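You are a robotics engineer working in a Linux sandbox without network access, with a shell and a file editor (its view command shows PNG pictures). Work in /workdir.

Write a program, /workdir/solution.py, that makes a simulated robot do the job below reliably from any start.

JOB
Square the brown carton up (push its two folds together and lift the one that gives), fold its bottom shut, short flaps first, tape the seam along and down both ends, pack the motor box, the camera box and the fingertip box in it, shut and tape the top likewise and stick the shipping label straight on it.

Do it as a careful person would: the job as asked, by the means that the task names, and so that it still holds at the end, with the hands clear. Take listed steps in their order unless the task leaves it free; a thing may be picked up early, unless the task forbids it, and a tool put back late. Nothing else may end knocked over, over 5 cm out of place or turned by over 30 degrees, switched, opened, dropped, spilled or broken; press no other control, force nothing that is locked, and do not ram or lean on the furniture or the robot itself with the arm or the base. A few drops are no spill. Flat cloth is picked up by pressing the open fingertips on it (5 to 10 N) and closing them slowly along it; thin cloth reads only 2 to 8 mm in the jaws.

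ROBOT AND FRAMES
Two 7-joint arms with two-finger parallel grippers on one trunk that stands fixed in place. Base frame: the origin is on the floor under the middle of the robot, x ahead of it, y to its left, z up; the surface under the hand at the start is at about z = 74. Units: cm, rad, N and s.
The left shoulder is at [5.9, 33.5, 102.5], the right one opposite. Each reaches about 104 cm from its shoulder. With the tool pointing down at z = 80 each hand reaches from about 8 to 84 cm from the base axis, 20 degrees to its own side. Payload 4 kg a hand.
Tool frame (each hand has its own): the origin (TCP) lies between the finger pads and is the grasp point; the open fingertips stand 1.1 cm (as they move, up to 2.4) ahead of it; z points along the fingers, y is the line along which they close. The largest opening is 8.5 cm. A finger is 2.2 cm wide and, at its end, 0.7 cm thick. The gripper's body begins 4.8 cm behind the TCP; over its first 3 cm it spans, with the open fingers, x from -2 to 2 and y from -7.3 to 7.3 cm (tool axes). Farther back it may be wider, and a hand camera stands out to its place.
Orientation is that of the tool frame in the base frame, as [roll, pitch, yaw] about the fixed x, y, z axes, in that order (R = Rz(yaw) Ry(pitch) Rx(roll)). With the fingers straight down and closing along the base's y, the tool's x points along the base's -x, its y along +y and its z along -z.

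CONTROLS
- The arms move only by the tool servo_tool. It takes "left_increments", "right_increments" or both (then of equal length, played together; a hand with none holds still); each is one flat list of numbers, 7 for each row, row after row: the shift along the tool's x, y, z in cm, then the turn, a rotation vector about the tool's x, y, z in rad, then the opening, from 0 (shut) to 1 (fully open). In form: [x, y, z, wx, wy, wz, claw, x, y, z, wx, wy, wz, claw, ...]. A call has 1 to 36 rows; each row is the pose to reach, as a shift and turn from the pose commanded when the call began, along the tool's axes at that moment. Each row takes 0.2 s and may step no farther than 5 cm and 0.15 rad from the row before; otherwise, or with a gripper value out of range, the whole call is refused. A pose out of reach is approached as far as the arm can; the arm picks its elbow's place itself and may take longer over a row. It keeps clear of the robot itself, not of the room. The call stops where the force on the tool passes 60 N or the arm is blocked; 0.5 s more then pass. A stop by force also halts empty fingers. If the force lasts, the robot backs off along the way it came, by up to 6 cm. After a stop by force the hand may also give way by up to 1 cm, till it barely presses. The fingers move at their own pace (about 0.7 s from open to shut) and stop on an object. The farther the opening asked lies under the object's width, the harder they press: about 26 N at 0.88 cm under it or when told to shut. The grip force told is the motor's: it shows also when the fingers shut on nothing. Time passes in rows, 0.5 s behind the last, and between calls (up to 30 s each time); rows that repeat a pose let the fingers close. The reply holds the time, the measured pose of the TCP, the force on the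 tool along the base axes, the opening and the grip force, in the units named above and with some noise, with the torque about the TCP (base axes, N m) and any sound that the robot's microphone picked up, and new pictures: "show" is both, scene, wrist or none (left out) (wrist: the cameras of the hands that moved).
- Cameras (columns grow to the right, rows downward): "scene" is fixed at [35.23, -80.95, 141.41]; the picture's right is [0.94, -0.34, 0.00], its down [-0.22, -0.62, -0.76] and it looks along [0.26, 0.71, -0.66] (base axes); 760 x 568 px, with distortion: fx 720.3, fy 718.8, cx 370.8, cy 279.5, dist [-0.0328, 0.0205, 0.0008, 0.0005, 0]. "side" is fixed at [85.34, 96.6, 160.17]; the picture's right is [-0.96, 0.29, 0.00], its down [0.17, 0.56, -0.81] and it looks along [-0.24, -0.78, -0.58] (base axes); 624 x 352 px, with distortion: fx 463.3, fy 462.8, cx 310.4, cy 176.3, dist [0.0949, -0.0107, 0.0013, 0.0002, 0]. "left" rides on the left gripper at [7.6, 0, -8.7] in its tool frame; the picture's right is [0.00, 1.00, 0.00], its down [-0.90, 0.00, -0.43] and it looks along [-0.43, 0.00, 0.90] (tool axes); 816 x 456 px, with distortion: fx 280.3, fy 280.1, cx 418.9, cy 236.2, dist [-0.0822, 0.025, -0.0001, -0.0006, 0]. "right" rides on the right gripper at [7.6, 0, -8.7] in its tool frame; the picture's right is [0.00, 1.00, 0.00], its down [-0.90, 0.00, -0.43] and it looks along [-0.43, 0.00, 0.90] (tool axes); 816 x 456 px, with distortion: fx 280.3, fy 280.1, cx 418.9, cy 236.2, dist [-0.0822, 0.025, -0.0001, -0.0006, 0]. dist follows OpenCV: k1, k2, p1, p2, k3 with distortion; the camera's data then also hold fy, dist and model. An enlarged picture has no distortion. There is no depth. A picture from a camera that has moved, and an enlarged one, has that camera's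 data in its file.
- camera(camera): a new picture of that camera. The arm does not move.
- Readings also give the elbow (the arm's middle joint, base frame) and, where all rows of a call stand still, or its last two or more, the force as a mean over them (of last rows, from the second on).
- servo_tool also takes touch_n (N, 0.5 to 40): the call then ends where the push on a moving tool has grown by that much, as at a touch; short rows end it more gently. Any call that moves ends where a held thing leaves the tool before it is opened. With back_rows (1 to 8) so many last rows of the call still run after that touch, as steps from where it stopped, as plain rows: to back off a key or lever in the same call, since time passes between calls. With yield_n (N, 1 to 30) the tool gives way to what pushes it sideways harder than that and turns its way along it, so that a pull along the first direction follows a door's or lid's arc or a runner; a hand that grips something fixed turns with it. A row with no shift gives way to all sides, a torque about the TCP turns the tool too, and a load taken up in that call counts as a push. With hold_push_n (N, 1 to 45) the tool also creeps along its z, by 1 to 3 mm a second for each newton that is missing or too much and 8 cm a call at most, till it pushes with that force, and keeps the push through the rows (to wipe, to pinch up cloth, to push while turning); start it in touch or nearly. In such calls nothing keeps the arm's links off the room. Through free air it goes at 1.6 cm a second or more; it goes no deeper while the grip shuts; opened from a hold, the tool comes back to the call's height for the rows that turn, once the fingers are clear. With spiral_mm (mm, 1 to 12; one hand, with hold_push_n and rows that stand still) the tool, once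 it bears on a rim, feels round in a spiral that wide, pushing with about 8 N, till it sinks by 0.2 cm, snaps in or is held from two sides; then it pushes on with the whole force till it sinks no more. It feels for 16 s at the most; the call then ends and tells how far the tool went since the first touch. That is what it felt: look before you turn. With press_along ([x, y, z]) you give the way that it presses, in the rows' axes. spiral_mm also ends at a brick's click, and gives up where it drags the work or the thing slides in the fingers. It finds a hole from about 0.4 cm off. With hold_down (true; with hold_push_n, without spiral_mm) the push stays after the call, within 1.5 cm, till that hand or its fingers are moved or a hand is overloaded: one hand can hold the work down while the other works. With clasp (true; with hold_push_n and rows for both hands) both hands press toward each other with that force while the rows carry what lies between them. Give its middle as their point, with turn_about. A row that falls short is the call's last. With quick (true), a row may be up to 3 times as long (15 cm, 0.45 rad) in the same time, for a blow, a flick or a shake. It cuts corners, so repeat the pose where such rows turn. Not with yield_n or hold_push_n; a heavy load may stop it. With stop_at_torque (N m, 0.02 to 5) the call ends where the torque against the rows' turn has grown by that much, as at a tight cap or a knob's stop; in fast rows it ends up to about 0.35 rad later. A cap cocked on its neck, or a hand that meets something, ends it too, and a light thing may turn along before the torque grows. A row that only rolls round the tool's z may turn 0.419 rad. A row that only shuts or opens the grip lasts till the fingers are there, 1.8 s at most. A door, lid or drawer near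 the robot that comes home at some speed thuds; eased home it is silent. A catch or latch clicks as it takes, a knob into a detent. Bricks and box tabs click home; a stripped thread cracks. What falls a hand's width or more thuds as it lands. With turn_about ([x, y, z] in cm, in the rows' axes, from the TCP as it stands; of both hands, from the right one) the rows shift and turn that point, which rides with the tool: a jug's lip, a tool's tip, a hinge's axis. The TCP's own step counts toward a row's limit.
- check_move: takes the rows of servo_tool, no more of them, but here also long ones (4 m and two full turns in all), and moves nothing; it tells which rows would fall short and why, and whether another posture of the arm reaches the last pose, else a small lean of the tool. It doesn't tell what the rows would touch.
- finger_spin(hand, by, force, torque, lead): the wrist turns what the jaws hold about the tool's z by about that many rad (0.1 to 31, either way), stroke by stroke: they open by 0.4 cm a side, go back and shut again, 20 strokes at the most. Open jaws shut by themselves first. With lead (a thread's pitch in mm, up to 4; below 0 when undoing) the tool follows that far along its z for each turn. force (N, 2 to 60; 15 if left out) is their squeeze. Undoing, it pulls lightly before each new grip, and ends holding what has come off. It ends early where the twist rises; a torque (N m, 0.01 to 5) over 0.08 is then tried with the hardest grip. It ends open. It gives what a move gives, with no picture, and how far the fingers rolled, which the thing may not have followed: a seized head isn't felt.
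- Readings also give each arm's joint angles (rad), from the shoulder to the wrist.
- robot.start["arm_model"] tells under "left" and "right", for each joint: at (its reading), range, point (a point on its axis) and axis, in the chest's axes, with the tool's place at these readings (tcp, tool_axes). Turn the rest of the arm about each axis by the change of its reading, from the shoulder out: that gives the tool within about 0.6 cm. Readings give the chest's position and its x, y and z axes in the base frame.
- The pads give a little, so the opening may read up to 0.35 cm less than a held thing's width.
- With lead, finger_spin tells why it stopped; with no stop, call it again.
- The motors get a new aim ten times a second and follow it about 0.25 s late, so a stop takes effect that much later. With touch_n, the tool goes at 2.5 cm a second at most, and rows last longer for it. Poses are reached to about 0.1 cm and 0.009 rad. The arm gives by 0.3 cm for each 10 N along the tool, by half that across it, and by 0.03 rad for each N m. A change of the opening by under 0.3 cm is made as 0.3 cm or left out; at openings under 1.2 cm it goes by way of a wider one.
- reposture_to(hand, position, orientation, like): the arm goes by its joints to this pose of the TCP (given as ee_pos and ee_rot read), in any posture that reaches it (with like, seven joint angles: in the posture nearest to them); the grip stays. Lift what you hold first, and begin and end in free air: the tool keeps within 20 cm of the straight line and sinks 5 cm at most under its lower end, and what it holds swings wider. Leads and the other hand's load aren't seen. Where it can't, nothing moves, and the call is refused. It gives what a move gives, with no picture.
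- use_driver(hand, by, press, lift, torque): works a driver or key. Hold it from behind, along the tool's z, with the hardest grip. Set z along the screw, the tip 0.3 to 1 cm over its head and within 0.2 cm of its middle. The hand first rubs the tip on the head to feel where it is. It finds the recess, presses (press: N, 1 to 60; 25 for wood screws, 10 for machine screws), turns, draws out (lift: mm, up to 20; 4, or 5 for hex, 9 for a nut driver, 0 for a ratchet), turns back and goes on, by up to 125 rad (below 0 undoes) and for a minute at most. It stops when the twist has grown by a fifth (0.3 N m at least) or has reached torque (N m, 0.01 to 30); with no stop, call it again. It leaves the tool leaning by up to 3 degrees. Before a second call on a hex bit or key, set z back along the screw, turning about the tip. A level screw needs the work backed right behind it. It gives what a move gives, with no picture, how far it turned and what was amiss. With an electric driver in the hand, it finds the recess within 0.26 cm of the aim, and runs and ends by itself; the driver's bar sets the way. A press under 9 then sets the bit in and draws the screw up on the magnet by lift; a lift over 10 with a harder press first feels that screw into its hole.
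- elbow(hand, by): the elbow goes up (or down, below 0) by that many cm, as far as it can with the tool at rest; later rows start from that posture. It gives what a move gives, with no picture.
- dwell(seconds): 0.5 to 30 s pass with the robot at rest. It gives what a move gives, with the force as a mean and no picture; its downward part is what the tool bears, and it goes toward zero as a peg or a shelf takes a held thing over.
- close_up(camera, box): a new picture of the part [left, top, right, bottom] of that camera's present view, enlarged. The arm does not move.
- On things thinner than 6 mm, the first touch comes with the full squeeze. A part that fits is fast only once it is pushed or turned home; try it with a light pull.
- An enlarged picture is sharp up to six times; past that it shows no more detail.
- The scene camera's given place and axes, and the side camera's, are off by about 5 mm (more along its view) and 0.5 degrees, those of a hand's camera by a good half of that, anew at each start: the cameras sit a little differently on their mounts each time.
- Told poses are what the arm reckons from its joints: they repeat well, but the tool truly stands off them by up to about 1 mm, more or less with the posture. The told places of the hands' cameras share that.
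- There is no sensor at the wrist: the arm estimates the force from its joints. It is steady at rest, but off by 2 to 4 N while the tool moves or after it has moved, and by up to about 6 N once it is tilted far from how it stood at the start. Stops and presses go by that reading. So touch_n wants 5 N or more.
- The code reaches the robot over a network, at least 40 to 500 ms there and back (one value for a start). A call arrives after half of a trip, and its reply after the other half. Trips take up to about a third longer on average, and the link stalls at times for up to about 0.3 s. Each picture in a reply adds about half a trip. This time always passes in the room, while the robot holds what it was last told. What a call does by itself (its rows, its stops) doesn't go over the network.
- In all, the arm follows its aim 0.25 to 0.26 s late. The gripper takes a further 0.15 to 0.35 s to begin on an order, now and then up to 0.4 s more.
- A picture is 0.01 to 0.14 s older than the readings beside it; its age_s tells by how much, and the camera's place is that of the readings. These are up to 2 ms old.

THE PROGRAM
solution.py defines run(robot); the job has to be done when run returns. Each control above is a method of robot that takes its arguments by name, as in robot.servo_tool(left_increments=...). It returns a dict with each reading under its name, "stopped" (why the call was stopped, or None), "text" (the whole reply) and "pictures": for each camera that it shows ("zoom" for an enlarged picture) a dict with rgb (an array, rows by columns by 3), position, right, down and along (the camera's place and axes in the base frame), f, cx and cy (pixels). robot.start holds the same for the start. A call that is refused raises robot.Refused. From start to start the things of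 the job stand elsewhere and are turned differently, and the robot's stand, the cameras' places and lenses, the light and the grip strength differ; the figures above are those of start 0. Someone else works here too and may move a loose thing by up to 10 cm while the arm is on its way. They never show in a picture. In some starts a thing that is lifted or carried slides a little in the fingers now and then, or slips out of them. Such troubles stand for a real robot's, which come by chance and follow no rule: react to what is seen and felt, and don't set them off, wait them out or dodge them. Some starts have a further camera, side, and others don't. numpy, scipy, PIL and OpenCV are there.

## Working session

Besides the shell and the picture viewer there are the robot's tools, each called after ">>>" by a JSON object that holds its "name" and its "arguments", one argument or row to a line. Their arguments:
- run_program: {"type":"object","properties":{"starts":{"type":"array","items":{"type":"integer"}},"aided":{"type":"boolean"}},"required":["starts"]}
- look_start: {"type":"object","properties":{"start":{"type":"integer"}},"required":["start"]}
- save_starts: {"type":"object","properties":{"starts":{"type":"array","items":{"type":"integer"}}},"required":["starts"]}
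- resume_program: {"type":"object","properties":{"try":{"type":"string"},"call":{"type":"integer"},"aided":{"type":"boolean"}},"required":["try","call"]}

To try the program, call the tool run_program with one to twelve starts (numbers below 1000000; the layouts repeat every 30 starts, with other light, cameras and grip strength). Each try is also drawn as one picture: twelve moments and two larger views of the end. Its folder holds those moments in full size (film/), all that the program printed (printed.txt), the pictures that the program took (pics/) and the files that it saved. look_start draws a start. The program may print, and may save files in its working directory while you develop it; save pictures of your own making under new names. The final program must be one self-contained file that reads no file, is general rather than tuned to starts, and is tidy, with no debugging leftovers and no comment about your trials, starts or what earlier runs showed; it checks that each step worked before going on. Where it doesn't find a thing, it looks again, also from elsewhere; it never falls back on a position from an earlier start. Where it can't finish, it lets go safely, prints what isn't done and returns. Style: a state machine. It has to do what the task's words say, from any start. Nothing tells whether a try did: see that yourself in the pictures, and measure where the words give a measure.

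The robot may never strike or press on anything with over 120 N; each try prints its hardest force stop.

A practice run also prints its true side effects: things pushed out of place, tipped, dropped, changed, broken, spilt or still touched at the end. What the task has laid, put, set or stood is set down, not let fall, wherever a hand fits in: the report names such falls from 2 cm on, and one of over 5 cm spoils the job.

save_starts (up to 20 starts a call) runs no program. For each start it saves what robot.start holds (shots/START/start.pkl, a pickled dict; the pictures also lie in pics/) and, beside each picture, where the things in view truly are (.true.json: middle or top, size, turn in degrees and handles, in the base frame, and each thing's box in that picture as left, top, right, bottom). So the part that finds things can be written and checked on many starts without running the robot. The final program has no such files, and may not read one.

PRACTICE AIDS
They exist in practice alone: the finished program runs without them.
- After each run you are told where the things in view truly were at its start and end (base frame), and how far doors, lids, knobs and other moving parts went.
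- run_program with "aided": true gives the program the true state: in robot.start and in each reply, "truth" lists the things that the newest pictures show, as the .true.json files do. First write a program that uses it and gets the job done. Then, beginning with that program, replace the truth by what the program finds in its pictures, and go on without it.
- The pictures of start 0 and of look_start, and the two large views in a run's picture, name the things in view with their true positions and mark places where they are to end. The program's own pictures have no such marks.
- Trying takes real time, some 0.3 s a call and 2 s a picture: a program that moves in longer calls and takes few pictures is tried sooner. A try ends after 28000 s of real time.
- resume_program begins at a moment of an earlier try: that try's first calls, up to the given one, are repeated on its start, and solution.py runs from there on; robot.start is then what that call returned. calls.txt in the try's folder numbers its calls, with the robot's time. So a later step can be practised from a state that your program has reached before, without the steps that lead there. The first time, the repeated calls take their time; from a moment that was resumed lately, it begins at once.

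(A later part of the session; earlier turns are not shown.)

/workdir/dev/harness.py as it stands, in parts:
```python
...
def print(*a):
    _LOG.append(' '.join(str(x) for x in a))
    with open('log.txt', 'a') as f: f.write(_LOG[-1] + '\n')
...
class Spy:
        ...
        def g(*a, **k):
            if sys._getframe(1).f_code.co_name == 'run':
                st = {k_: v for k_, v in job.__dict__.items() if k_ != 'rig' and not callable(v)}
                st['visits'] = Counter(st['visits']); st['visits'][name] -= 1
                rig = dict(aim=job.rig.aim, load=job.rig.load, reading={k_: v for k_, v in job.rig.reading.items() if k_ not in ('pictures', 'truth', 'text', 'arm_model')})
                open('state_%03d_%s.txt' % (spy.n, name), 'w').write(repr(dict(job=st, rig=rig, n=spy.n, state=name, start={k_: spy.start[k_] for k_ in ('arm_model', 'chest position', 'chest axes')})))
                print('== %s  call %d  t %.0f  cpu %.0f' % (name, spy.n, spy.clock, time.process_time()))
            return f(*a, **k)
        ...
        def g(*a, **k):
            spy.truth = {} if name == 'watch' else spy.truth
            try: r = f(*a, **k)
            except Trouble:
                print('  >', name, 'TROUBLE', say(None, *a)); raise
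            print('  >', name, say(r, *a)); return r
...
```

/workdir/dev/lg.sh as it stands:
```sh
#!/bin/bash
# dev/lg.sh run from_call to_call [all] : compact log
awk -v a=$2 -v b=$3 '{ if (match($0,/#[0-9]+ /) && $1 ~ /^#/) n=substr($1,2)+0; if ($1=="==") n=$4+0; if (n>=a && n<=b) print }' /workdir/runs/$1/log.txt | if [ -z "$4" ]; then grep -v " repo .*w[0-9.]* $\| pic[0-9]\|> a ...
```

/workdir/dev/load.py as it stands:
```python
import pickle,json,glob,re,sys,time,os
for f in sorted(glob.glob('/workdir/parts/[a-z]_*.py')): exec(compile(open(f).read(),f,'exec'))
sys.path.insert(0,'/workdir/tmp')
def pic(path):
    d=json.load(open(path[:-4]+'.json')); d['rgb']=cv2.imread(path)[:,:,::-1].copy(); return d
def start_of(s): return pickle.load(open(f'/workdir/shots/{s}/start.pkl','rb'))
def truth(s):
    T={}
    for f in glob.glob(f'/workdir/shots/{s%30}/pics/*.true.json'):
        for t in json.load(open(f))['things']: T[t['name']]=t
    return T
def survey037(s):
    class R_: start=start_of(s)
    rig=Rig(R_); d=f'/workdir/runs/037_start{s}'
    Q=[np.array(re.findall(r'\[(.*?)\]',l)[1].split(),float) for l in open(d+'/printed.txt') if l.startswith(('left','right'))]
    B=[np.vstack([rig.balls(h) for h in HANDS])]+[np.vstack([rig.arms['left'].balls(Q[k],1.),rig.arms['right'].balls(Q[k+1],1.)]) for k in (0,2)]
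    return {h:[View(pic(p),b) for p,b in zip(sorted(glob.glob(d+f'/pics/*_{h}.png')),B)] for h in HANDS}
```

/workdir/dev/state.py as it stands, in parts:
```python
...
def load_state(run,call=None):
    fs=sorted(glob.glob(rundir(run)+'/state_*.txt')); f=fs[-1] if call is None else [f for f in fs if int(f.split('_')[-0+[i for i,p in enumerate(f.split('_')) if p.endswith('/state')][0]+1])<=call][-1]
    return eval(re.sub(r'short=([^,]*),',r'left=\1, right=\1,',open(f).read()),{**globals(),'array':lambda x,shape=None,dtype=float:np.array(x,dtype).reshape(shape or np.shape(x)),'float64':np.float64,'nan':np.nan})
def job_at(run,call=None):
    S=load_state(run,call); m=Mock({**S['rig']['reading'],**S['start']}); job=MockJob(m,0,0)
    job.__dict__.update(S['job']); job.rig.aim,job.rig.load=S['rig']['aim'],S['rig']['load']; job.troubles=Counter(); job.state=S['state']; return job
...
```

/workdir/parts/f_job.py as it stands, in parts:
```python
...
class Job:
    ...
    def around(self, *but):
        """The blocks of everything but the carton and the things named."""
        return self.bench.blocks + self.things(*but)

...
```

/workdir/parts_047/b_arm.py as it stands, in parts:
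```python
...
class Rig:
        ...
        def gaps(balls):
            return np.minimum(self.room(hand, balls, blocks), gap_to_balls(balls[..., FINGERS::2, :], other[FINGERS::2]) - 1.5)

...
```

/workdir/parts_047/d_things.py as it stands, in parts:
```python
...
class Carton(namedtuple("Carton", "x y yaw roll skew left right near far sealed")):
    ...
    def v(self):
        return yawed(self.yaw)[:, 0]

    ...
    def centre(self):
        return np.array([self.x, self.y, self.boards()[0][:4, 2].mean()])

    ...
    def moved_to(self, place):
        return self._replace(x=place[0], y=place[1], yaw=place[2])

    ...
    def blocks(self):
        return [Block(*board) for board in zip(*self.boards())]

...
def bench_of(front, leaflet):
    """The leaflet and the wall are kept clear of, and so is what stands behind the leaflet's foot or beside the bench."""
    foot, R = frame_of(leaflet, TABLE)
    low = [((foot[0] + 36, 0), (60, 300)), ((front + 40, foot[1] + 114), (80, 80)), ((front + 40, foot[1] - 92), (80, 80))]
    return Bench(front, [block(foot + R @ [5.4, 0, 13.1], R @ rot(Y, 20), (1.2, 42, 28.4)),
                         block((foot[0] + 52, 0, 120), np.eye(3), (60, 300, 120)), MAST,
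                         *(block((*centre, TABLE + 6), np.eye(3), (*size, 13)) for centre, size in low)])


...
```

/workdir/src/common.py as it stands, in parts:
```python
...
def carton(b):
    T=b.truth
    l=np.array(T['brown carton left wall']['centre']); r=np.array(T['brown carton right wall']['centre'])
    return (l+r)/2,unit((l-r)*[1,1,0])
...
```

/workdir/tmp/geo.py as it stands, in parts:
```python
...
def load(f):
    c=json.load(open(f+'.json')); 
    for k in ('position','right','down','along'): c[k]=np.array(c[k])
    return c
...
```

View /workdir/start0/pics/000_side.png

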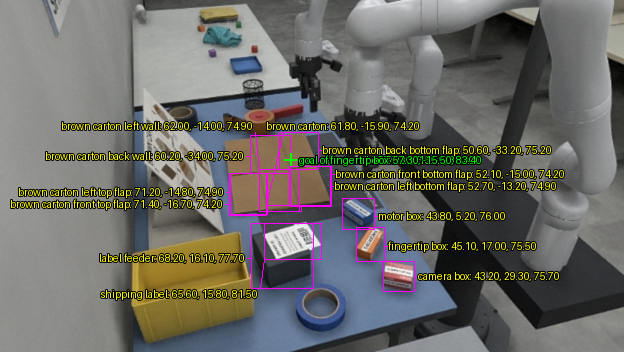

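```bash
cd /workdir; cat > tmp/h3.py <<'E'
exec(open('/workdir/dev/state.py').read())
seen={}
for d in sorted(glob.glob('/workdir/runs/0[34]*_start*'))[::-1]:
    s=int(d.split('start')[1])%30
    if s in seen: continue
    try:
        f=sorted(glob.glob(d+'/state_*place_flat*'))[0]; S=load_state(d,int(f.split('state_')[1].split('_')[0])); J=S['job']
        b=J['bench']; g=J['places']['gun']
        seen[s]=(b.front,b.blocks[0].centre[1]-g.y,b.blocks[0].centre[0]-g.x,g.y,g.x-b.front,d[-12:])
    except Exception as e: pass
for s in sorted(seen): print(s,np.round(seen[s][:5],1),seen[s][5])
E
python3 tmp/h3.py; grep -n "bench" dev/mock.py | head
```

```text
0 [ 34.   34.1  30.  -54.6  22. ] s/044_start0
1 [ 18.5  31.2  24.6 -64.7  22.4] s/045_start1
2 [ 34.   34.1  29.9 -54.6  22. ] s/045_start2
3 [ 34.   34.3  29.9 -64.8  22. ] s/044_start3
4 [ 24.   34.4  30.5 -49.6  21.9] s/045_start4
5 [ 29.   38.9  22.4 -64.7  21.9] s/045_start5
6 [ 34.   31.3  28.  -69.5  21.8] s/047_start6
7 [ 38.5  22.   24.9 -59.5  22.5] s/045_start7
8 [ 34.   42.5  28.  -64.6  21.8] s/047_start8
9 [ 39.   34.3  30.5 -49.8  21.9] s/045_start9
10 [ 24.   34.2  30.  -54.6  21.9] /047_start10
11 [ 24.   35.7  30.4 -64.6  22. ] /045_start11
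12 [ 33.5  25.2  25.1 -64.4  22.2] /047_start12
13 [ 24.   34.2  30.3 -59.6  22.1] /045_start13
14 [ 29.   24.2  30.8 -64.6  22. ] /047_start14
15 [ 24.   34.4  30.1 -59.8  21.8] /047_start15
16 [ 24.   33.8  29.  -54.8  22. ] /047_start16
17 [ 29.   34.2  30.  -59.7  21.9] /044_start17
18 [ 24.   31.2  27.4 -49.5  22. ] /045_start18
19 [ 24.   31.4  26.5 -54.6  21.9] /047_start19
20 [ 33.5  25.   26.  -64.6  22.4] /047_start20
21 [ 29.   34.1  29.9 -64.6  22. ] /044_start21
22 [ 24.   41.2  28.9 -69.5  22. ] /047_start22
23 [ 38.5  29.2  27.4 -64.5  22.5] /045_start23
24 [ 29.   31.1  26.4 -64.5  21.8] /045_start24
25 [ 29.   28.8  26.5 -54.6  21.9] /047_start25
26 [ 24.   34.2  30.1 -59.7  21.8] /047_start26
27 [ 18.   33.   28.6 -64.6  22.8] /045_start27
54:        while s.carton.gaps([s.carton[:3]],bench_of(front,leaflet).blocks)[0][0]<.3: leaflet=leaflet._replace(x=leaflet.x+.5)
55:        s.bench=bench_of(front,leaflet); s.gun_home=g; s.places['pen pot']=Place(g.x+1.4,g.y-17,0)
125:        print('  ',' '.join(l for l in job.log if l[0]=='@' or float(l.split(':')[1])>lim)); os.environ.get('TRACK') and print('   tr',' '.join('%s:z%.0f,x%.0f,y%.0f,L%.0f'%(k[0][:3],c[:,2].max(),c[:,0].min()-job.bench.front,c[:,1].min()-job.gun_home.y,np.linalg.norm(np.diff(c,axis=0),axis=1).sum()) for k,v in m.tracks.items() for c in [np.vstack(v)])); print('   sim %.0f s, %d calls, cpu %.0f'%(m.t,m.calls,time.time()-t),flush=True)
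```

```bash
cd /workdir; sed -i 's/foot\[1\] - 92/foot[1] - 106/' parts/d_things.py; for s in 10 20 26 16; do echo "=== $s"; grep -nE '^(inject|The|[a-z_]+:)|see_fallen|gun_grip_at|STOP' runs/047_start$s/log.txt | cut -c1-230 | head -24; done; grep -n "inject" -B2 -A14 dev/harness.py | head -70
```

```text
=== 10
160:  > gun_grip_at Grip(-5.8 0.5 45.0 0.0 -1.0)
192:inject gun tape:23 [52.0, -34.0, 106.0]
193:  #127 373s tape:23 S r[51.8, -33.6, 106.4] F[2.0, -1.0, -1.0] w0.00 STOP INJECTED: the held thing left the tool
194:tape: INJECTED: the held thing left the tool
195:  #128 375s back_off:10 S l[45.4, -9.5, 100.9] F[4.0, -1.0, 1.0] w8.53 STOP stopped in row 5 (left hand): the held thing left the tool; the commanded pose is now the measured one
197:The gun has slipped from the jaws.
208:  > see_fallen_gun gun True Place(69.2 -58.8 84.0) true ([54.1, -38.9, 105.0], -66.0)
215:  > see_fallen_gun gun True Place(69.0 -58.7 84.1) true ([69.0, -58.7, 76.9], 84.0)
216:  > gun_grip_at TROUBLE None
217:fetch_gun: the right hand has no way to take the gun
222:  > see_fallen_gun gun True Place(69.1 -58.7 84.0) true ([69.0, -58.7, 76.9], 84.0)
227:  > see_fallen_gun gun True Place(69.1 -58.7 83.8) true ([69.0, -58.7, 76.9], 84.0)
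228:  > gun_grip_at TROUBLE None
229:fetch_gun: the right hand has no way to take the gun
234:  > see_fallen_gun gun True Place(69.2 -58.6 84.0) true ([69.0, -58.7, 76.9], 84.0)
239:  > see_fallen_gun gun True Place(69.1 -58.7 83.8) true ([69.0, -58.7, 76.9], 84.0)
240:  > gun_grip_at TROUBLE None
241:fetch_gun: the right hand has no way to take the gun
246:  > see_fallen_gun gun True Place(69.2 -58.6 83.7) true ([69.0, -58.7, 76.9], 84.0)
251:  > see_fallen_gun gun True Place(69.1 -58.7 83.7) true ([69.0, -58.7, 76.9], 84.0)
252:  > gun_grip_at TROUBLE None
253:fetch_gun: the right hand has no way to take the gun
=== 20
173:  > gun_grip_at Grip(-5.8 0.5 45.0 0.0 -1.0)
210:  #139 333s tape:32 S l[45.7, -14.9, 98.6] F[-1.0, -1.0, -3.0] w8.50 STOP stopped in row 3 (left hand): the held thing left the tool; the commanded pose is now the measured one
246:inject gun return_gun:6 [49.0, -19.0, 118.0]
247:  #172 403s return_gun:6 repo r[48.5, -18.7, 117.6] F[2.0, -1.0, 1.0] w0.00 STOP INJECTED: the held thing left the tool
248:return_gun: INJECTED: the held thing left the tool
249:The gun has slipped from the jaws.
256:  > see_fallen_gun gun False Place(48.3 -13.9 9.6) true ([42.4, -5.5, 113.6], -70.0)
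259:  > see_fallen_gun gun True Place(52.7 -16.0 320.0 6.0 50.8 -90.0) true ([42.4, -5.5, 113.6], -70.0)
264:  > see_fallen_gun gun True Place(68.0 -17.4 325.2 -0.9 -3.4 173.1) true ([42.4, -5.5, 113.6], -70.0)
265:  > gun_grip_at TROUBLE None
266:fetch_gun: the right hand has no way to take the gun
271:  > see_fallen_gun gun True Place(68.3 -17.1 325.8 -1.2 -0.4 180.0) true ([67.9, -16.8, 76.7], -34.0)
277:  > see_fallen_gun gun True Place(67.9 -16.9 325.8 -0.1 -3.4 178.8) true ([67.9, -16.8, 76.7], -34.0)
278:  > gun_grip_at TROUBLE None
279:fetch_gun: the right hand has no way to take the gun
285:  > see_fallen_gun gun True Place(68.3 -17.2 325.1 -1.3 -1.1 178.1) true ([67.9, -16.8, 76.7], -34.0)
290:  > see_fallen_gun gun True Place(67.8 -16.9 326.0 -0.1 -3.6 179.4) true ([67.9, -16.8, 76.7], -34.0)
291:  > gun_grip_at TROUBLE None
292:fetch_gun: the right hand has no way to take the gun
296:The tape gun is not put back.
350:  #225 538s carry:8 S l[39.5, -13.5, 84.2] F[-1.0, -1.0, -4.0] w4.29 r[42.6, -42.7, 83.5] F[3.0, -0.0, 4.0] w4.29 STOP stopped in row 3 (left hand): the held thing left the tool; the commanded pose is now the measured one
412:pack: the motor box has been moved
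443:inject motor box stow:11 [39.0, -3.0, 102.0]
444:  #282 699s stow:11 repo r[39.2, -2.8, 102.2] F[0.0, -2.0, 0.0] w0.00 STOP INJECTED: the held thing left the tool
=== 26
175:  > gun_grip_at Grip(-5.8 0.5 45.0 0.0 -1.0)
203:inject gun tape:23 [51.0, -40.0, 106.0]
204:  #134 325s tape:23 S r[51.4, -39.7, 106.4] F[-2.0, -0.0, -2.0] w0.00 STOP INJECTED: the held thing left the tool
205:tape: INJECTED: the held thing left the tool
206:  #135 327s back_off:10 S l[45.7, -15.0, 101.1] F[-1.0, 1.0, 0.0] w8.52 STOP stopped in row 5 (left hand): the held thing left the tool; the commanded pose is now the measured one
208:The gun has slipped from the jaws.
219:  > see_fallen_gun gun False Place(52.4 -41.0 9.6) true ([59.1, -65.6, 78.9], 97.0)
222:  > see_fallen_gun gun True Place(60.9 -84.1 273.0 1.4 -7.0 87.5) true ([59.1, -65.6, 78.9], 97.0)
225:  > see_fallen_gun gun True Place(58.8 -65.6 96.5 2.2 -19.4 -90.0) true ([59.1, -65.6, 78.9], 97.0)
226:  > gun_grip_at Grip(-6.7 0.3 -20.0 -90.0 -1.0)
247:  #160 381s return_gun:11 S r[37.4, -60.0, 83.8] F[0.0, -0.0, -1.0] w3.40 STOP stopped in row 8 (right hand): the force on the tool changed by as much as was asked; the commanded pose now lies on the row's line, as far along a
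253:  > see_fallen_gun gun True Place(43.8 -59.8 -3.0) true ([43.9, -60.0, 76.9], -3.0)
258:  > see_fallen_gun gun True Place(43.8 -60.0 -3.6) true ([43.9, -60.0, 76.9], -3.0)
259:  > gun_grip_at Grip(-5.8 0.5 45.0 0.0 -1.0)
279:inject gun tape:8 [46.0, -58.0, 92.0]
280:  #182 436s tape:8 repo r[46.4, -57.8, 92.2] F[-4.0, 1.0, -2.0] w0.00 STOP INJECTED: the held thing left the tool
281:tape: INJECTED: the held thing left the tool
283:The gun has slipped from the jaws.
294:  > see_fallen_gun gun False Place(54.4 -62.4 -3.4) true ([56.1, -36.4, 76.7], 16.0)
297:  > see_fallen_gun gun True Place(53.0 -29.8 38.0 1.7 -7.0 90.0) true ([56.1, -36.4, 76.7], 16.0)
304:  > see_fallen_gun gun True Place(56.0 -36.3 15.6 -0.3 -2.2 176.2) true ([56.1, -36.4, 76.7], 16.0)
305:  > gun_grip_at TROUBLE None
306:fetch_gun: the right hand has no way to take the gun
311:  > see_fallen_gun gun True Place(54.1 -32.5 28.0 1.7 -7.0 90.0) true ([56.1, -36.4, 76.7], 16.0)
=== 16
173:  > gun_grip_at Grip(-5.8 0.5 45.0 0.0 -1.0)
195:inject gun tape:8 [55.0, -42.0, 105.0]
196:  #126 337s tape:8 repo r[54.9, -42.0, 104.7] F[1.0, -2.0, -0.0] w0.00 STOP INJECTED: the held thing left the tool
197:tape: INJECTED: the held thing left the tool
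199:The gun has slipped from the jaws.
210:  > see_fallen_gun gun True Place(62.4 -51.1 126.4 1.8 -22.4 -90.0) true ([62.2, -50.9, 78.9], 126.0)
215:  > see_fallen_gun gun True Place(62.1 -51.0 126.0 2.2 -21.2 -90.0) true ([62.2, -50.9, 78.9], 126.0)
216:  > gun_grip_at Grip(-9.2 0.3 -20.0 -90.0 -1.0)
239:  #153 393s return_gun:11 S r[36.6, -54.8, 81.8] F[-0.0, -4.0, -2.0] w3.40 STOP stopped in row 11 (right hand): the force on the tool changed by as much as was asked; the commanded pose now lies on the row's line, as far along
245:  > see_fallen_gun gun True Place(45.5 -56.8 347.6) true ([45.4, -56.7, 76.9], -12.0)
250:  > see_fallen_gun gun True Place(45.5 -56.7 347.9) true ([45.4, -56.7, 76.9], -12.0)
251:  > gun_grip_at Grip(-6.2 0.3 0.0 0.0 -1.0)
270:  #174 444s return_gun:11 S r[40.1, -57.5, 77.2] F[-0.0, -1.0, -4.0] w2.20 STOP stopped in row 13 (right hand): the force on the tool changed by as much as was asked; the commanded pose now lies on the row's line, as far along
278:  > gun_grip_at Grip(-5.8 0.5 45.0 0.0 -1.0)
318:  #207 514s tape:32 S l[46.1, -10.8, 98.6] F[-1.0, 0.0, -1.0] w8.52 STOP stopped in row 3 (left hand): the held thing left the tool; the commanded pose is now the measured one
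356:inject gun return_gun:6 [58.0, -37.0, 120.0]
357:  #242 586s return_gun:6 repo r[58.4, -37.0, 120.4] F[0.0, -1.0, -3.0] w0.00 STOP INJECTED: the held thing left the tool
358:return_gun: INJECTED: the held thing left the tool
359:The gun has slipped from the jaws.
366:  > see_fallen_gun gun True Place(64.9 -22.0 242.4) true ([64.8, -21.9, 76.9], -117.0)
371:  > see_fallen_gun gun True Place(64.8 -22.0 242.4) true ([64.8, -21.9, 76.9], -117.0)
372:  > gun_grip_at TROUBLE None
373:fetch_gun: the right hand has no way to take the gun
378:  > see_fallen_gun gun True Place(65.1 -22.1 243.1) true ([64.8, -21.9, 76.9], -117.0)
13-        s.r, s.start, s.Refused, s.n, s.truth, s.pics, s.clock = robot, dict(robot.start), robot.Refused, n, {}, 0, 0
14-        s.job, s.left, s.rng = None, dict(INJECT), np.random.default_rng(int(abs(sum(robot.start['left_ee_pos']) * 1000)) + SALT)
15:    def inject(s, name, k, r, who):
16-        for h, held in (s.job.held.items() if s.job and name in ('servo_tool', 'reposture_to') else ()):
17-            kind = 'box' if held.name in BOXES else held.name
18-            if r['stopped'] or not (h + '_increments' in k or k.get('hand') == h) or 'touch_n' in k or s.left.get(kind, 0) < 1 or r[h + '_gripper_width'] > held.width + .3: continue
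19-            state, line = who[-1].split(':')
20-            if state == 'back_off' or state == 'tape' and int(line) > 23 or kind == 'gun' and (s.job.grip.side or s.job.grip.camera > 0): continue
21-            if s.rng.random() < {'gun': .085, 'box': .11}[kind]:
22-                s.left[kind] -= 1
23-                s.r.servo_tool(**{h + '_increments': [0, 0, 0, 0, 0, 0, .9] * 4}); r = dict(s.r.servo_tool(**{h + '_increments': [0, 0, 0, 0, 0, 0, 0] * 3})); s.n += 2
24:                r['stopped'] = 'INJECTED: the held thing left the tool'; print('inject', held.name, who[-1], _r(r[h + '_ee_pos'], 0))
25-        return r
26-    def __getattr__(s, name):
27-        def call(**k):
28-            who = [f.name + ':%d' % (f.lineno - getattr(Job, f.name).__code__.co_firstlineno) for f in traceback.extract_stack() if f.name in _STATES]
29-            try: r = getattr(s.r, name)(**k)
30-            except s.Refused as e:
31-                print('   REFUSED', name, str(e)[:60], k.get('hand'), _r(k.get('like', []), 2)); raise
32:            r = s.inject(name, k, r, who)
33-            s.n += 1; s.clock = r.get('clock', s.clock)
34-            for t in r.get('truth') or []: s.truth[t['name']] = t
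35-            if 'left_joint angles' in r and name != 'camera':
36-                with open('q.txt', 'a') as f: f.write(repr((s.n, name, _r(r['left_joint angles'], 3), _r(r['right_joint angles'], 3))) + '\n')
37-            if name == 'camera':
38-                s.pics += 1; print('  #%d pic%d %s' % (s.n, s.pics, k['camera']))
39-            else:
40-                hs = [h for h in HANDS if h + '_increments' in k or k.get('hand') == h]
41-                heard = [l for l in r['text'].split('\n') if l.startswith('heard')]
42-                print('  #%d %.0fs %s %s' % (s.n, r['clock'], who[-1] if who else '', 'S' if name == 'servo_tool' else name[:4]),
43-                      *['%s%s F%s w%.2f' % (h[0], _r(r[h + '_ee_pos']), _r(r[h + '_force'], 0), r[h + '_gripper_width']) for h in hs],
44-                      *heard, ('STOP ' + r['stopped'][:150]) if r['stopped'] else '')
45-            return r
46-        return call
```

```bash
cd /workdir; grep -E '^(==|[a-z]|  > station|  > plan|  > watch|  > confirm)|STOP|snap' runs/047_start14/log.txt | cut -c1-250 | tail -32; grep -c "slipped" runs/047*/log.txt; grep -c "^inject" runs/047*/log.txt
```

```text
== turn  call 64  t 186  cpu 33
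  > station Carton(50.0 -20.0 18.0 90.0 93.2 0.0 0.0 0.0 0.0 0.0)
  > plan left #21 cost 0.4
  > plan right #1 cost 1.5
  > confirm 
  #79 236s carry:8 S l[46.2, -6.0, 88.3] F[1.0, -0.0, 1.0] w4.20 r[54.4, -33.8, 88.9] F[-0.0, -1.0, 1.0] w4.16 STOP stopped in row 3 (left hand): the held thing left the tool; the commanded pose is now the measured one
== turn  call 81  t 240  cpu 44
  > watch Carton(46.8 -20.4 18.0 90.0 93.2 0.0 0.0 0.0 0.0 0.0) true ([50.2, -20.0, 90.8], 18.0, 'bbf:0 btf:-1 bw:93 fbf:0 ftf:2 lbf:0 ltf:-1 lw:87 rbf:0 rtf:1 rw:87')
== fold_short  call 86  t 254  cpu 44
  > watch Carton(48.3 -20.5 31.5 90.0 93.2 -1.9 13.1 0.0 0.0 0.0) true ([50.2, -20.0, 90.8], 18.0, 'bbf:0 btf:-1 bw:93 fbf:0 ftf:2 lbf:0 ltf:-1 lw:87 rbf:0 rtf:1 rw:87')
  > plan left #0 cost 1.3
  > plan right #1 cost 5.0
  > confirm TROUBLE 
fold_short: the carton has been moved
== fold_short  call 96  t 275  cpu 46
  > watch Carton(48.1 -20.8 25.5 90.0 93.2 -0.2 9.6 0.0 0.0 0.0) true ([50.2, -20.0, 90.8], 18.0, 'bbf:0 btf:-1 bw:93 fbf:0 ftf:2 lbf:0 ltf:-1 lw:87 rbf:0 rtf:1 rw:87')
  > plan left #0 cost 1.2
  > plan right #1 cost 2.4
  > confirm TROUBLE 
fold_short: the carton has been moved
== fold_short  call 106  t 301  cpu 47
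  > watch Carton(47.7 -20.8 23.2 90.0 93.2 0.0 10.1 0.0 0.0 0.0) true ([50.2, -20.0, 90.8], 18.0, 'bbf:0 btf:-1 bw:93 fbf:0 ftf:2 lbf:0 ltf:-1 lw:87 rbf:0 rtf:1 rw:87')
  > plan left #0 cost 1.2
  > plan right #1 cost 1.9
  > confirm TROUBLE 
fold_short: the carton has been moved
== fold_short  call 115  t 326  cpu 48
  > watch Carton(47.7 -20.8 20.8 90.0 93.2 -0.9 10.5 0.0 0.0 0.0) true ([50.2, -20.0, 90.8], 18.0, 'bbf:0 btf:-1 bw:93 fbf:0 ftf:2 lbf:0 ltf:-1 lw:87 rbf:0 rtf:1 rw:87')
  > plan left #0 cost 1.2
  > plan right #1 cost 1.5
  > confirm TROUBLE 
fold_short: the carton has been moved
runs/047_start10/log.txt:1
runs/047_start12/log.txt:2
runs/047_start14/log.txt:0
runs/047_start15/log.txt:3
runs/047_start16/log.txt:2
runs/047_start19/log.txt:4
runs/047_start20/log.txt:3
runs/047_start22/log.txt:0
runs/047_start25/log.txt:3
runs/047_start26/log.txt:2
runs/047_start6/log.txt:1
runs/047_start8/log.txt:0
runs/047_start10/log.txt:1
runs/047_start12/log.txt:2
runs/047_start14/log.txt:0
runs/047_start15/log.txt:3
runs/047_start16/log.txt:2
runs/047_start19/log.txt:4
runs/047_start20/log.txt:3
runs/047_start22/log.txt:0
runs/047_start25/log.txt:3
runs/047_start26/log.txt:2
runs/047_start6/log.txt:1
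runs/047_start8/log.txt:0
```

```bash
cd /workdir; dev/lg.sh 047_start14 62 86 all | cut -c1-220; ls runs/047_start14/*.png runs/047_start14/film | head -30
```

```text
  #62 186s watch:3 repo r[40.2,-39.8,112] F[2,-1,2] w0.00 
  #63 pic19 left
  #64 pic20 right
  > agreement 0.99 Carton(44.7 -24.8 0.1 0 93.2 0 0 0 0 0)
  > watch Carton(44.7 -24.8 0.1 0 93.2 0 0 0 0 0) true ([44.7,-24.8,83.4],0,'bbf:0 btf:0 bw:87 fbf:-0 ftf:0 lbf:0 ltf:0 lw:93 rbf:0 rtf:-0 rw:93')
== turn  call 64  t 186  cpu 33
  > station Carton(50 -20 18 90 93.2 0 0 0 0 0)
  > plan left #21 cost 0.4
  #65 201s carry:2 repo l[37.7,-7.6,104.8] F[1,2,1] w0.00 
  #66 203s carry:2 repo l[41,-7.8,100.9] F[0,-1,1] w0.00 
  #67 208s carry:2 repo l[44.3,-8.1,97.2] F[2,1,2] w0.00 
  > plan right #1 cost 1.5
  #68 210s carry:2 repo r[39.5,-49,94.3] F[2,-0,2] w0.00 
  #69 214s carry:2 repo r[36.6,-44.7,79.1] F[2,-2,2] w0.00 
  #70 217s carry:2 repo r[41.2,-57.9,98.9] F[1,-2,2] w0.00 
  #71 219s carry:2 repo r[44.1,-41.6,96.5] F[2,-3,2] w0.00 
  #72 221s carry:2 S l[44.4,-8,97.1] F[1,1,3] w4.28 r[44.1,-41.6,96.5] F[1,-2,2] w4.24 
  #73 pic21 left
  #74 pic22 right
  > confirm 
  #75 224s carry:3 S l[44.4,-8.6,84.1] F[2,1,2] w4.28 r[44,-41,83.5] F[1,-3,3] w4.24 
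  #76 226s carry:4 S l[44.6,-11.2,84] F[1,12,6] w4.31 r[44,-38.5,83.5] F[2,-12,4] w4.28 
  #77 233s carry:6 S l[46.5,-7,89.5] F[-6,12,8] w4.41 r[54.2,-33.1,90] F[3,-13,9] w4.41 
  #78 235s carry:7 S l[46.7,-7,88.8] F[-4,12,10] w4.41 r[54.2,-33.1,89.2] F[2,-13,11] w4.45 
  #79 236s carry:8 S l[46.2,-6,88.3] F[1,-0,1] w4.20 r[54.4,-33.8,88.9] F[-0,-1,1] w4.16 STOP row 3 (left hand): the held thing left the tool; the commanded pose is now the measured one
  #80 237s carry:8 S l[45.6,-4.3,88.6] F[1,0,-1] w4.20 r[55.1,-35.5,89] F[-0,-0,2] w4.16 
  #81 240s carry:9 S l[45.4,-3.9,101.5] F[-1,0,-0] w4.20 r[55.2,-36,102] F[-0,-1,2] w4.16 
== turn  call 81  t 240  cpu 44
  #82 244s watch:3 repo l[33.9,-1.7,97.8] F[1,2,-0] w4.20 
  #83 248s watch:3 repo l[34.6,-6.7,113.4] F[1,2,0] w4.20 
  #84 254s watch:3 repo r[45.4,-39.9,113.4] F[2,-1,3] w4.16 
  #85 pic23 left
  #86 pic24 right
  > agreement 0.91 Carton(46.8 -20.4 18 90 93.2 0 0 0 0 0)
  > watch Carton(46.8 -20.4 18 90 93.2 0 0 0 0 0) true ([50.2,-20,90.8],18,'bbf:0 btf:-1 bw:93 fbf:0 ftf:2 lbf:0 ltf:-1 lw:87 rbf:0 rtf:1 rw:87')
== fold_short  call 86  t 254  cpu 44
runs/047_start14/film.png

runs/047_start14/film:
00_0s.png
01_32s.png
02_62s.png
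03_93s.png
04_120s.png
05_142s.png
06_171s.png
07_201s.png
08_240s.png
09_283s.png
10_320s.png
11_358s.png
```

View /workdir/runs/047_start14/film/09_283s.png

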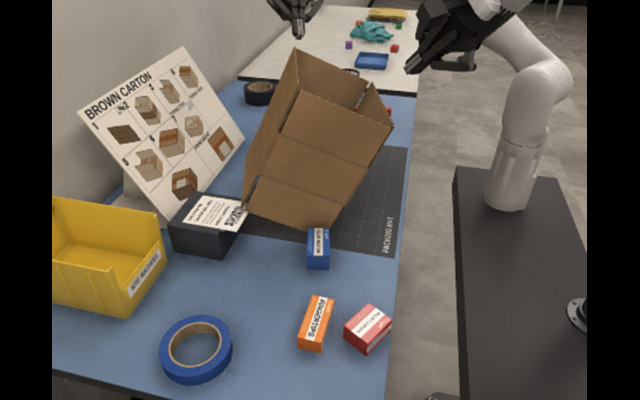

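```bash
cd /workdir; for r in runs/04[357]_start*; do echo -n "$r: "; grep -A4 -m1 "carry:4" $r/log.txt | grep -E "carry:[467]" | sed -E 's/.*carry:([0-9]) S l\[[^]]*\] F(\[[^]]*\]).* F(\[[^]]*\]).*/\1 \2\3/; s/\.0//g; s/, /,/g' | tr '\n' ' '; grep -A14 -m1 "carry:4" $r/log.txt | grep -m1 -o "true ([^']*" ; echo; done | grep -v '^$' | cut -c1-200
```

```text
runs/043_start7: 
runs/045_start1: 4 [-1,16,2][5,-18,5] 6 [1,15,-0][5,-13,0] 7 [-0,16,3][4,-13,4] true ([44.0, -18.0, 88.2], 18.0, 
runs/045_start11: 4 [1,9,2][-2,-12,3] 6 [-1,13,0][2,-12,1] 7 [-3,13,4][4,-11,8] true ([48.0, -26.0, 88.2], 19.0, 
runs/045_start13: 4 [-1,12,2][0,-9,2] 6 [-2,11,-3][-1,-12,-0] 7 [-3,11,-1][-0,-10,2] true ([48.0, -20.1, 88.2], 18.0, 
runs/045_start18: 4 [-1,14,9][0,-13,1] 6 [-4,12,5][5,-11,0] 7 [-4,11,8][4,-12,4] true ([48.0, -16.1, 88.2], 19.0, 
runs/045_start2: 4 [0,16,0][5,-9,6] 6 [-0,13,0][8,-10,4] 7 [-0,14,4][8,-11,4] true ([48.0, -18.0, 88.2], 18.0, 
runs/045_start23: 4 [1,9,-1][-3,-10,2] 6 [-2,11,1][3,-10,-1] 7 [-2,11,5][1,-12,5] true ([50.1, -26.0, 88.2], 12.0, 
runs/045_start24: 4 [0,8,5][0,-10,2] 6 [-0,6,2][6,-10,1] 7 [-1,9,4][5,-10,6] true ([44.0, -24.0, 88.2], 18.0, 
runs/045_start27: 4 [-0,13,2][5,-8,2] 6 [-4,12,1][8,-10,0] 7 [-4,13,4][6,-9,8] true ([46.0, -20.1, 88.2], 19.0, 
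runs/045_start4: 4 [-1,15,6][-0,-14,3] 6 [-5,10,2][5,-12,-0] 7 [-6,10,4][4,-13,2] true ([48.0, -18.1, 88.2], 19.0, 
runs/045_start5: 4 [-1,13,-2][0,-15,-2] 6 [-5,15,-4][4,-13,0] 7 [-4,14,-2][4,-13,1] true ([48.0, -26.0, 88.2], 18.0, 
runs/045_start7: 4 [-0,9,2][3,-7,-0] 6 [-2,12,-1][4,-10,-1] 7 [-0,12,4][4,-10,4] true ([50.0, -22.0, 88.2], 13.0, 
runs/045_start9: 4 [0,8,4][3,-11,1] 6 [-2,12,2][6,-12,-3] 7 [-4,13,10][5,-12,4] true ([52.0, -18.0, 88.2], 18.0, 
runs/047_start10: 4 [2,11,6][-1,-16,-2] 6 [-0,10,-1][0,-14,-2] 7 [-2,11,3][0,-12,5] true ([48.0, -18.0, 88.2], 18.0, 
runs/047_start12: 4 [-3,10,4][1,-8,2] 6 [-5,12,1][2,-9,-2] 7 [-4,12,3][4,-11,4] true ([48.0, -26.0, 88.2], 18.0, 
runs/047_start14: 4 [1,12,6][2,-12,4] 6 [-6,12,8][3,-13,9] 7 [-4,12,10][2,-13,11] true ([50.2, -20.0, 90.8], 18.0, 
runs/047_start15: 4 [0,13,5][-0,-11,3] 6 [-3,11,1][4,-11,-1] 7 [-3,11,4][4,-10,7] true ([48.0, -20.0, 88.2], 18.0, 
runs/047_start16: 4 [-2,17,4][-1,-19,1] 6 [-3,13,-1][3,-17,2] 7 [-5,13,3][2,-16,6] true ([48.0, -18.0, 88.2], 18.0, 
runs/047_start19: 4 [-0,14,2][-2,-10,2] 6 [-7,11,-0][4,-9,1] 7 [-7,12,4][3,-10,7] true ([48.2, -18.0, 88.2], 19.0, 
runs/047_start20: 4 [-2,9,-1][3,-12,2] 6 [-6,10,-3][5,-12,1] 7 [-7,10,0][7,-14,5] true ([48.0, -22.2, 88.2], 19.0, 
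runs/047_start22: 4 [-2,11,4][-0,-11,4] 6 [-6,12,-0][5,-13,2] 7 [-6,12,3][6,-12,6] true ([44.1, -22.0, 88.2], 18.0, 
runs/047_start25: 4 [-2,12,2][1,-8,1] 6 [-5,12,-2][4,-9,2] 7 [-6,14,2][4,-9,8] true ([48.0, -18.0, 88.2], 19.0, 
runs/047_start26: 4 [-2,11,3][-3,-12,1] 6 [-6,13,-1][5,-15,1] 7 [-6,12,1][5,-14,6] true ([48.0, -24.0, 88.2], 18.0, 
runs/047_start6: 4 [-1,10,2][0,-8,0] 6 [-7,12,1][4,-12,-0] 7 [-5,13,4][4,-12,1] true ([46.0, -26.0, 88.2], 14.0, 
runs/047_start8: 4 [0,10,2][-1,-9,3] 6 [-4,12,3][2,-10,-1] 7 [-5,12,3][2,-12,3] true ([48.0, -26.1, 88.2], 18.0, 
```

```bash
cd /workdir; cat > tmp/h4.py <<'E'
exec(open('/workdir/dev/state.py').read())
job=job_at('047_start14',64)
print({k:np.round(v[:3],1).tolist() for k,v in job.places.items()})
goal=job.carton._replace(roll=90).moved_to((50,-20,18)); print(goal.gaps([goal[:3]],job.around()))
E
python3 tmp/h4.py; python3 - <<'E'
import json,glob
T={}
for f in glob.glob('/workdir/shots/14/pics/*.true.json'):
    d=json.load(open(f)); d=d if isinstance(d,list) else d.get('things',d)
    for t in d: T[t['name']]=t
for n,t in T.items():
    if 'carton ' not in n: print(n,t['centre'],t['yaw'])
E
grep -n "  > see " runs/047_start14/log.txt | head -12 | cut -c1-200; ls runs/047_start14 | grep -v "balls\|state_"
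```

```text
{'gun': [51.0, -64.6, 9.6], 'label': [65.1, -3.9, 0.0], 'feeder': [65.1, -3.9, 0.0], 'motor box': [44.8, -4.1, 101.5], 'camera box': [32.6, 12.4, 59.2], 'fingertip box': [41.1, 13.0, 87.8], 'tape roll': [58.5, 22.0, 0.0], 'pen pot': [52.5, -81.5, 0.0]}
(array([0.88308167]), array([37.72840489]))
brown carton [52.0, -25.6, 74.2] -82.0
motor box [44.7, -4.2, 76.0] 102.0
camera box [32.6, 12.3, 75.7] 59.0
fingertip box [41.0, 12.9, 75.5] 88.0
shipping label [65.1, -3.9, 81.5] -91.0
red tape gun [50.9, -64.6, 76.9] 10.0
19:  > see gun True Place(51.0 -64.6 9.6) true ([50.9, -64.6, 76.9], 10.0)
21:  > see label True Place(65.1 -3.9 0.0) true ([65.1, -3.9, 81.5], -91.0)
23:  > see motor box True Place(44.8 -4.1 101.5) true ([44.7, -4.2, 76.0], 102.0)
25:  > see camera box True Place(32.6 12.4 59.2) true ([32.6, 12.3, 75.7], 59.0)
27:  > see fingertip box True Place(41.1 13.0 87.8) true ([41.0, 12.9, 75.5], 88.0)
calls.txt
film
film.png
log.txt
pics
printed.txt
q.txt
solution.py
```

View /workdir/runs/047_start14/film.png

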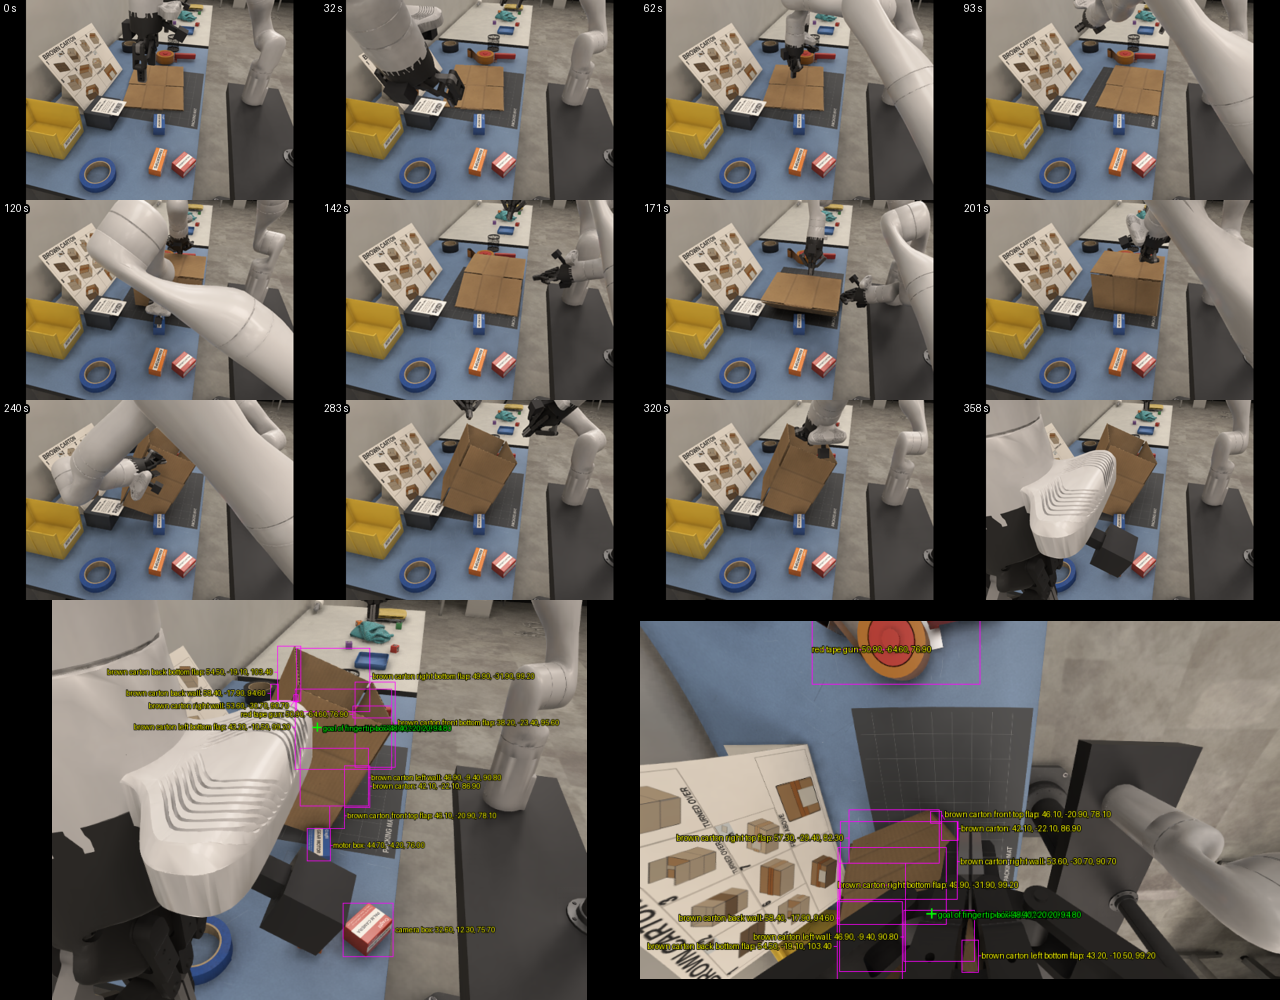

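```bash
cd /workdir; for s in 6 25; do echo "=== $s"; grep -nE '^(inject|The|[a-z_]+:)|  > see (motor|camera|finger)|STOP|station' runs/047_start$s/log.txt | cut -c1-200 | tail -16; done; python3 -c "
from PIL import Image
a=Image.open('runs/047_start6/film.png');b=Image.open('runs/047_start25/film.png')
im=Image.new('RGB',(1280,800));im.paste(a.crop((0,600,1280,1000)),(0,0));im.paste(b.crop((0,600,1280,1000)),(0,400));im.save('tmp/v.png')"
```

```text
=== 6
466:stow: INJECTED: the held thing left the tool
467:The camera box has slipped from the jaws.
483:  > see camera box False Place(47.3 -7.5 138.6) true ([43.2, -5.1, 77.2], -33.0)
487:  > see camera box True Place(93.9 -102.7 -12.0) true ([43.2, -5.1, 77.2], -33.0)
488:pack: no hand can get at the camera box
501:  > see camera box False Place(93.9 -102.7 -12.0) true ([43.2, -5.1, 77.2], -33.0)
505:  > see camera box True Place(86.2 -13.7 11.0) true ([43.2, -5.1, 77.2], -33.0)
506:pack: no hand can get at the camera box
518:  > see camera box False Place(86.2 -13.7 11.0) true ([43.2, -5.1, 77.2], -33.0)
521:  > see camera box False Place(86.2 -13.7 11.0) true ([43.2, -5.1, 77.2], -33.0)
525:  > see camera box True Place(79.7 31.1 38.2) true ([43.2, -5.1, 77.2], -33.0)
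530:  > see camera box False Place(79.7 31.1 38.2) true ([43.2, -5.1, 77.2], -33.0)
531:pack: the camera box has been moved
544:  > see camera box False Place(79.7 31.1 38.2) true ([43.2, -5.1, 77.2], -33.0)
548:  > see camera box True Place(80.6 -30.0 96.5) true ([43.2, -5.1, 77.2], -33.0)
549:pack: no hand can get at the camera box
=== 25
538:inject motor box stow:11 [44.0, 6.0, 100.0]
539:  #344 1037s stow:11 repo r[44.1, 6.4, 100.5] F[0.0, 2.0, 2.0] w0.00 STOP INJECTED: the held thing left the tool
540:stow: INJECTED: the held thing left the tool
541:The motor box has slipped from the jaws.
556:  > see motor box False Place(44.1 6.4 15.5) true ([36.4, 1.1, 76.0], -119.0)
560:  > see motor box True Place(75.8 -44.4 125.0) true ([36.4, 1.1, 76.0], -119.0)
561:pack: no hand can get at the motor box
574:  > see motor box True Place(83.3 -83.1 -8.0) true ([36.4, 1.1, 76.0], -119.0)
575:pack: no hand can get at the motor box
589:  > see motor box False Place(83.3 -83.1 -8.0) true ([36.4, 1.1, 76.0], -119.0)
592:  > see motor box False Place(83.3 -83.1 -8.0) true ([36.4, 1.1, 76.0], -119.0)
595:  > see motor box False Place(83.3 -83.1 -8.0) true ([36.4, 1.1, 76.0], -119.0)
599:  > see motor box True Place(92.7 -15.9 152.0) true ([36.4, 1.1, 76.0], -119.0)
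600:pack: no hand can get at the motor box
612:  > see motor box True Place(78.0 6.4 83.0) true ([36.4, 1.1, 76.0], -119.0)
613:pack: no hand can get at the motor box
```

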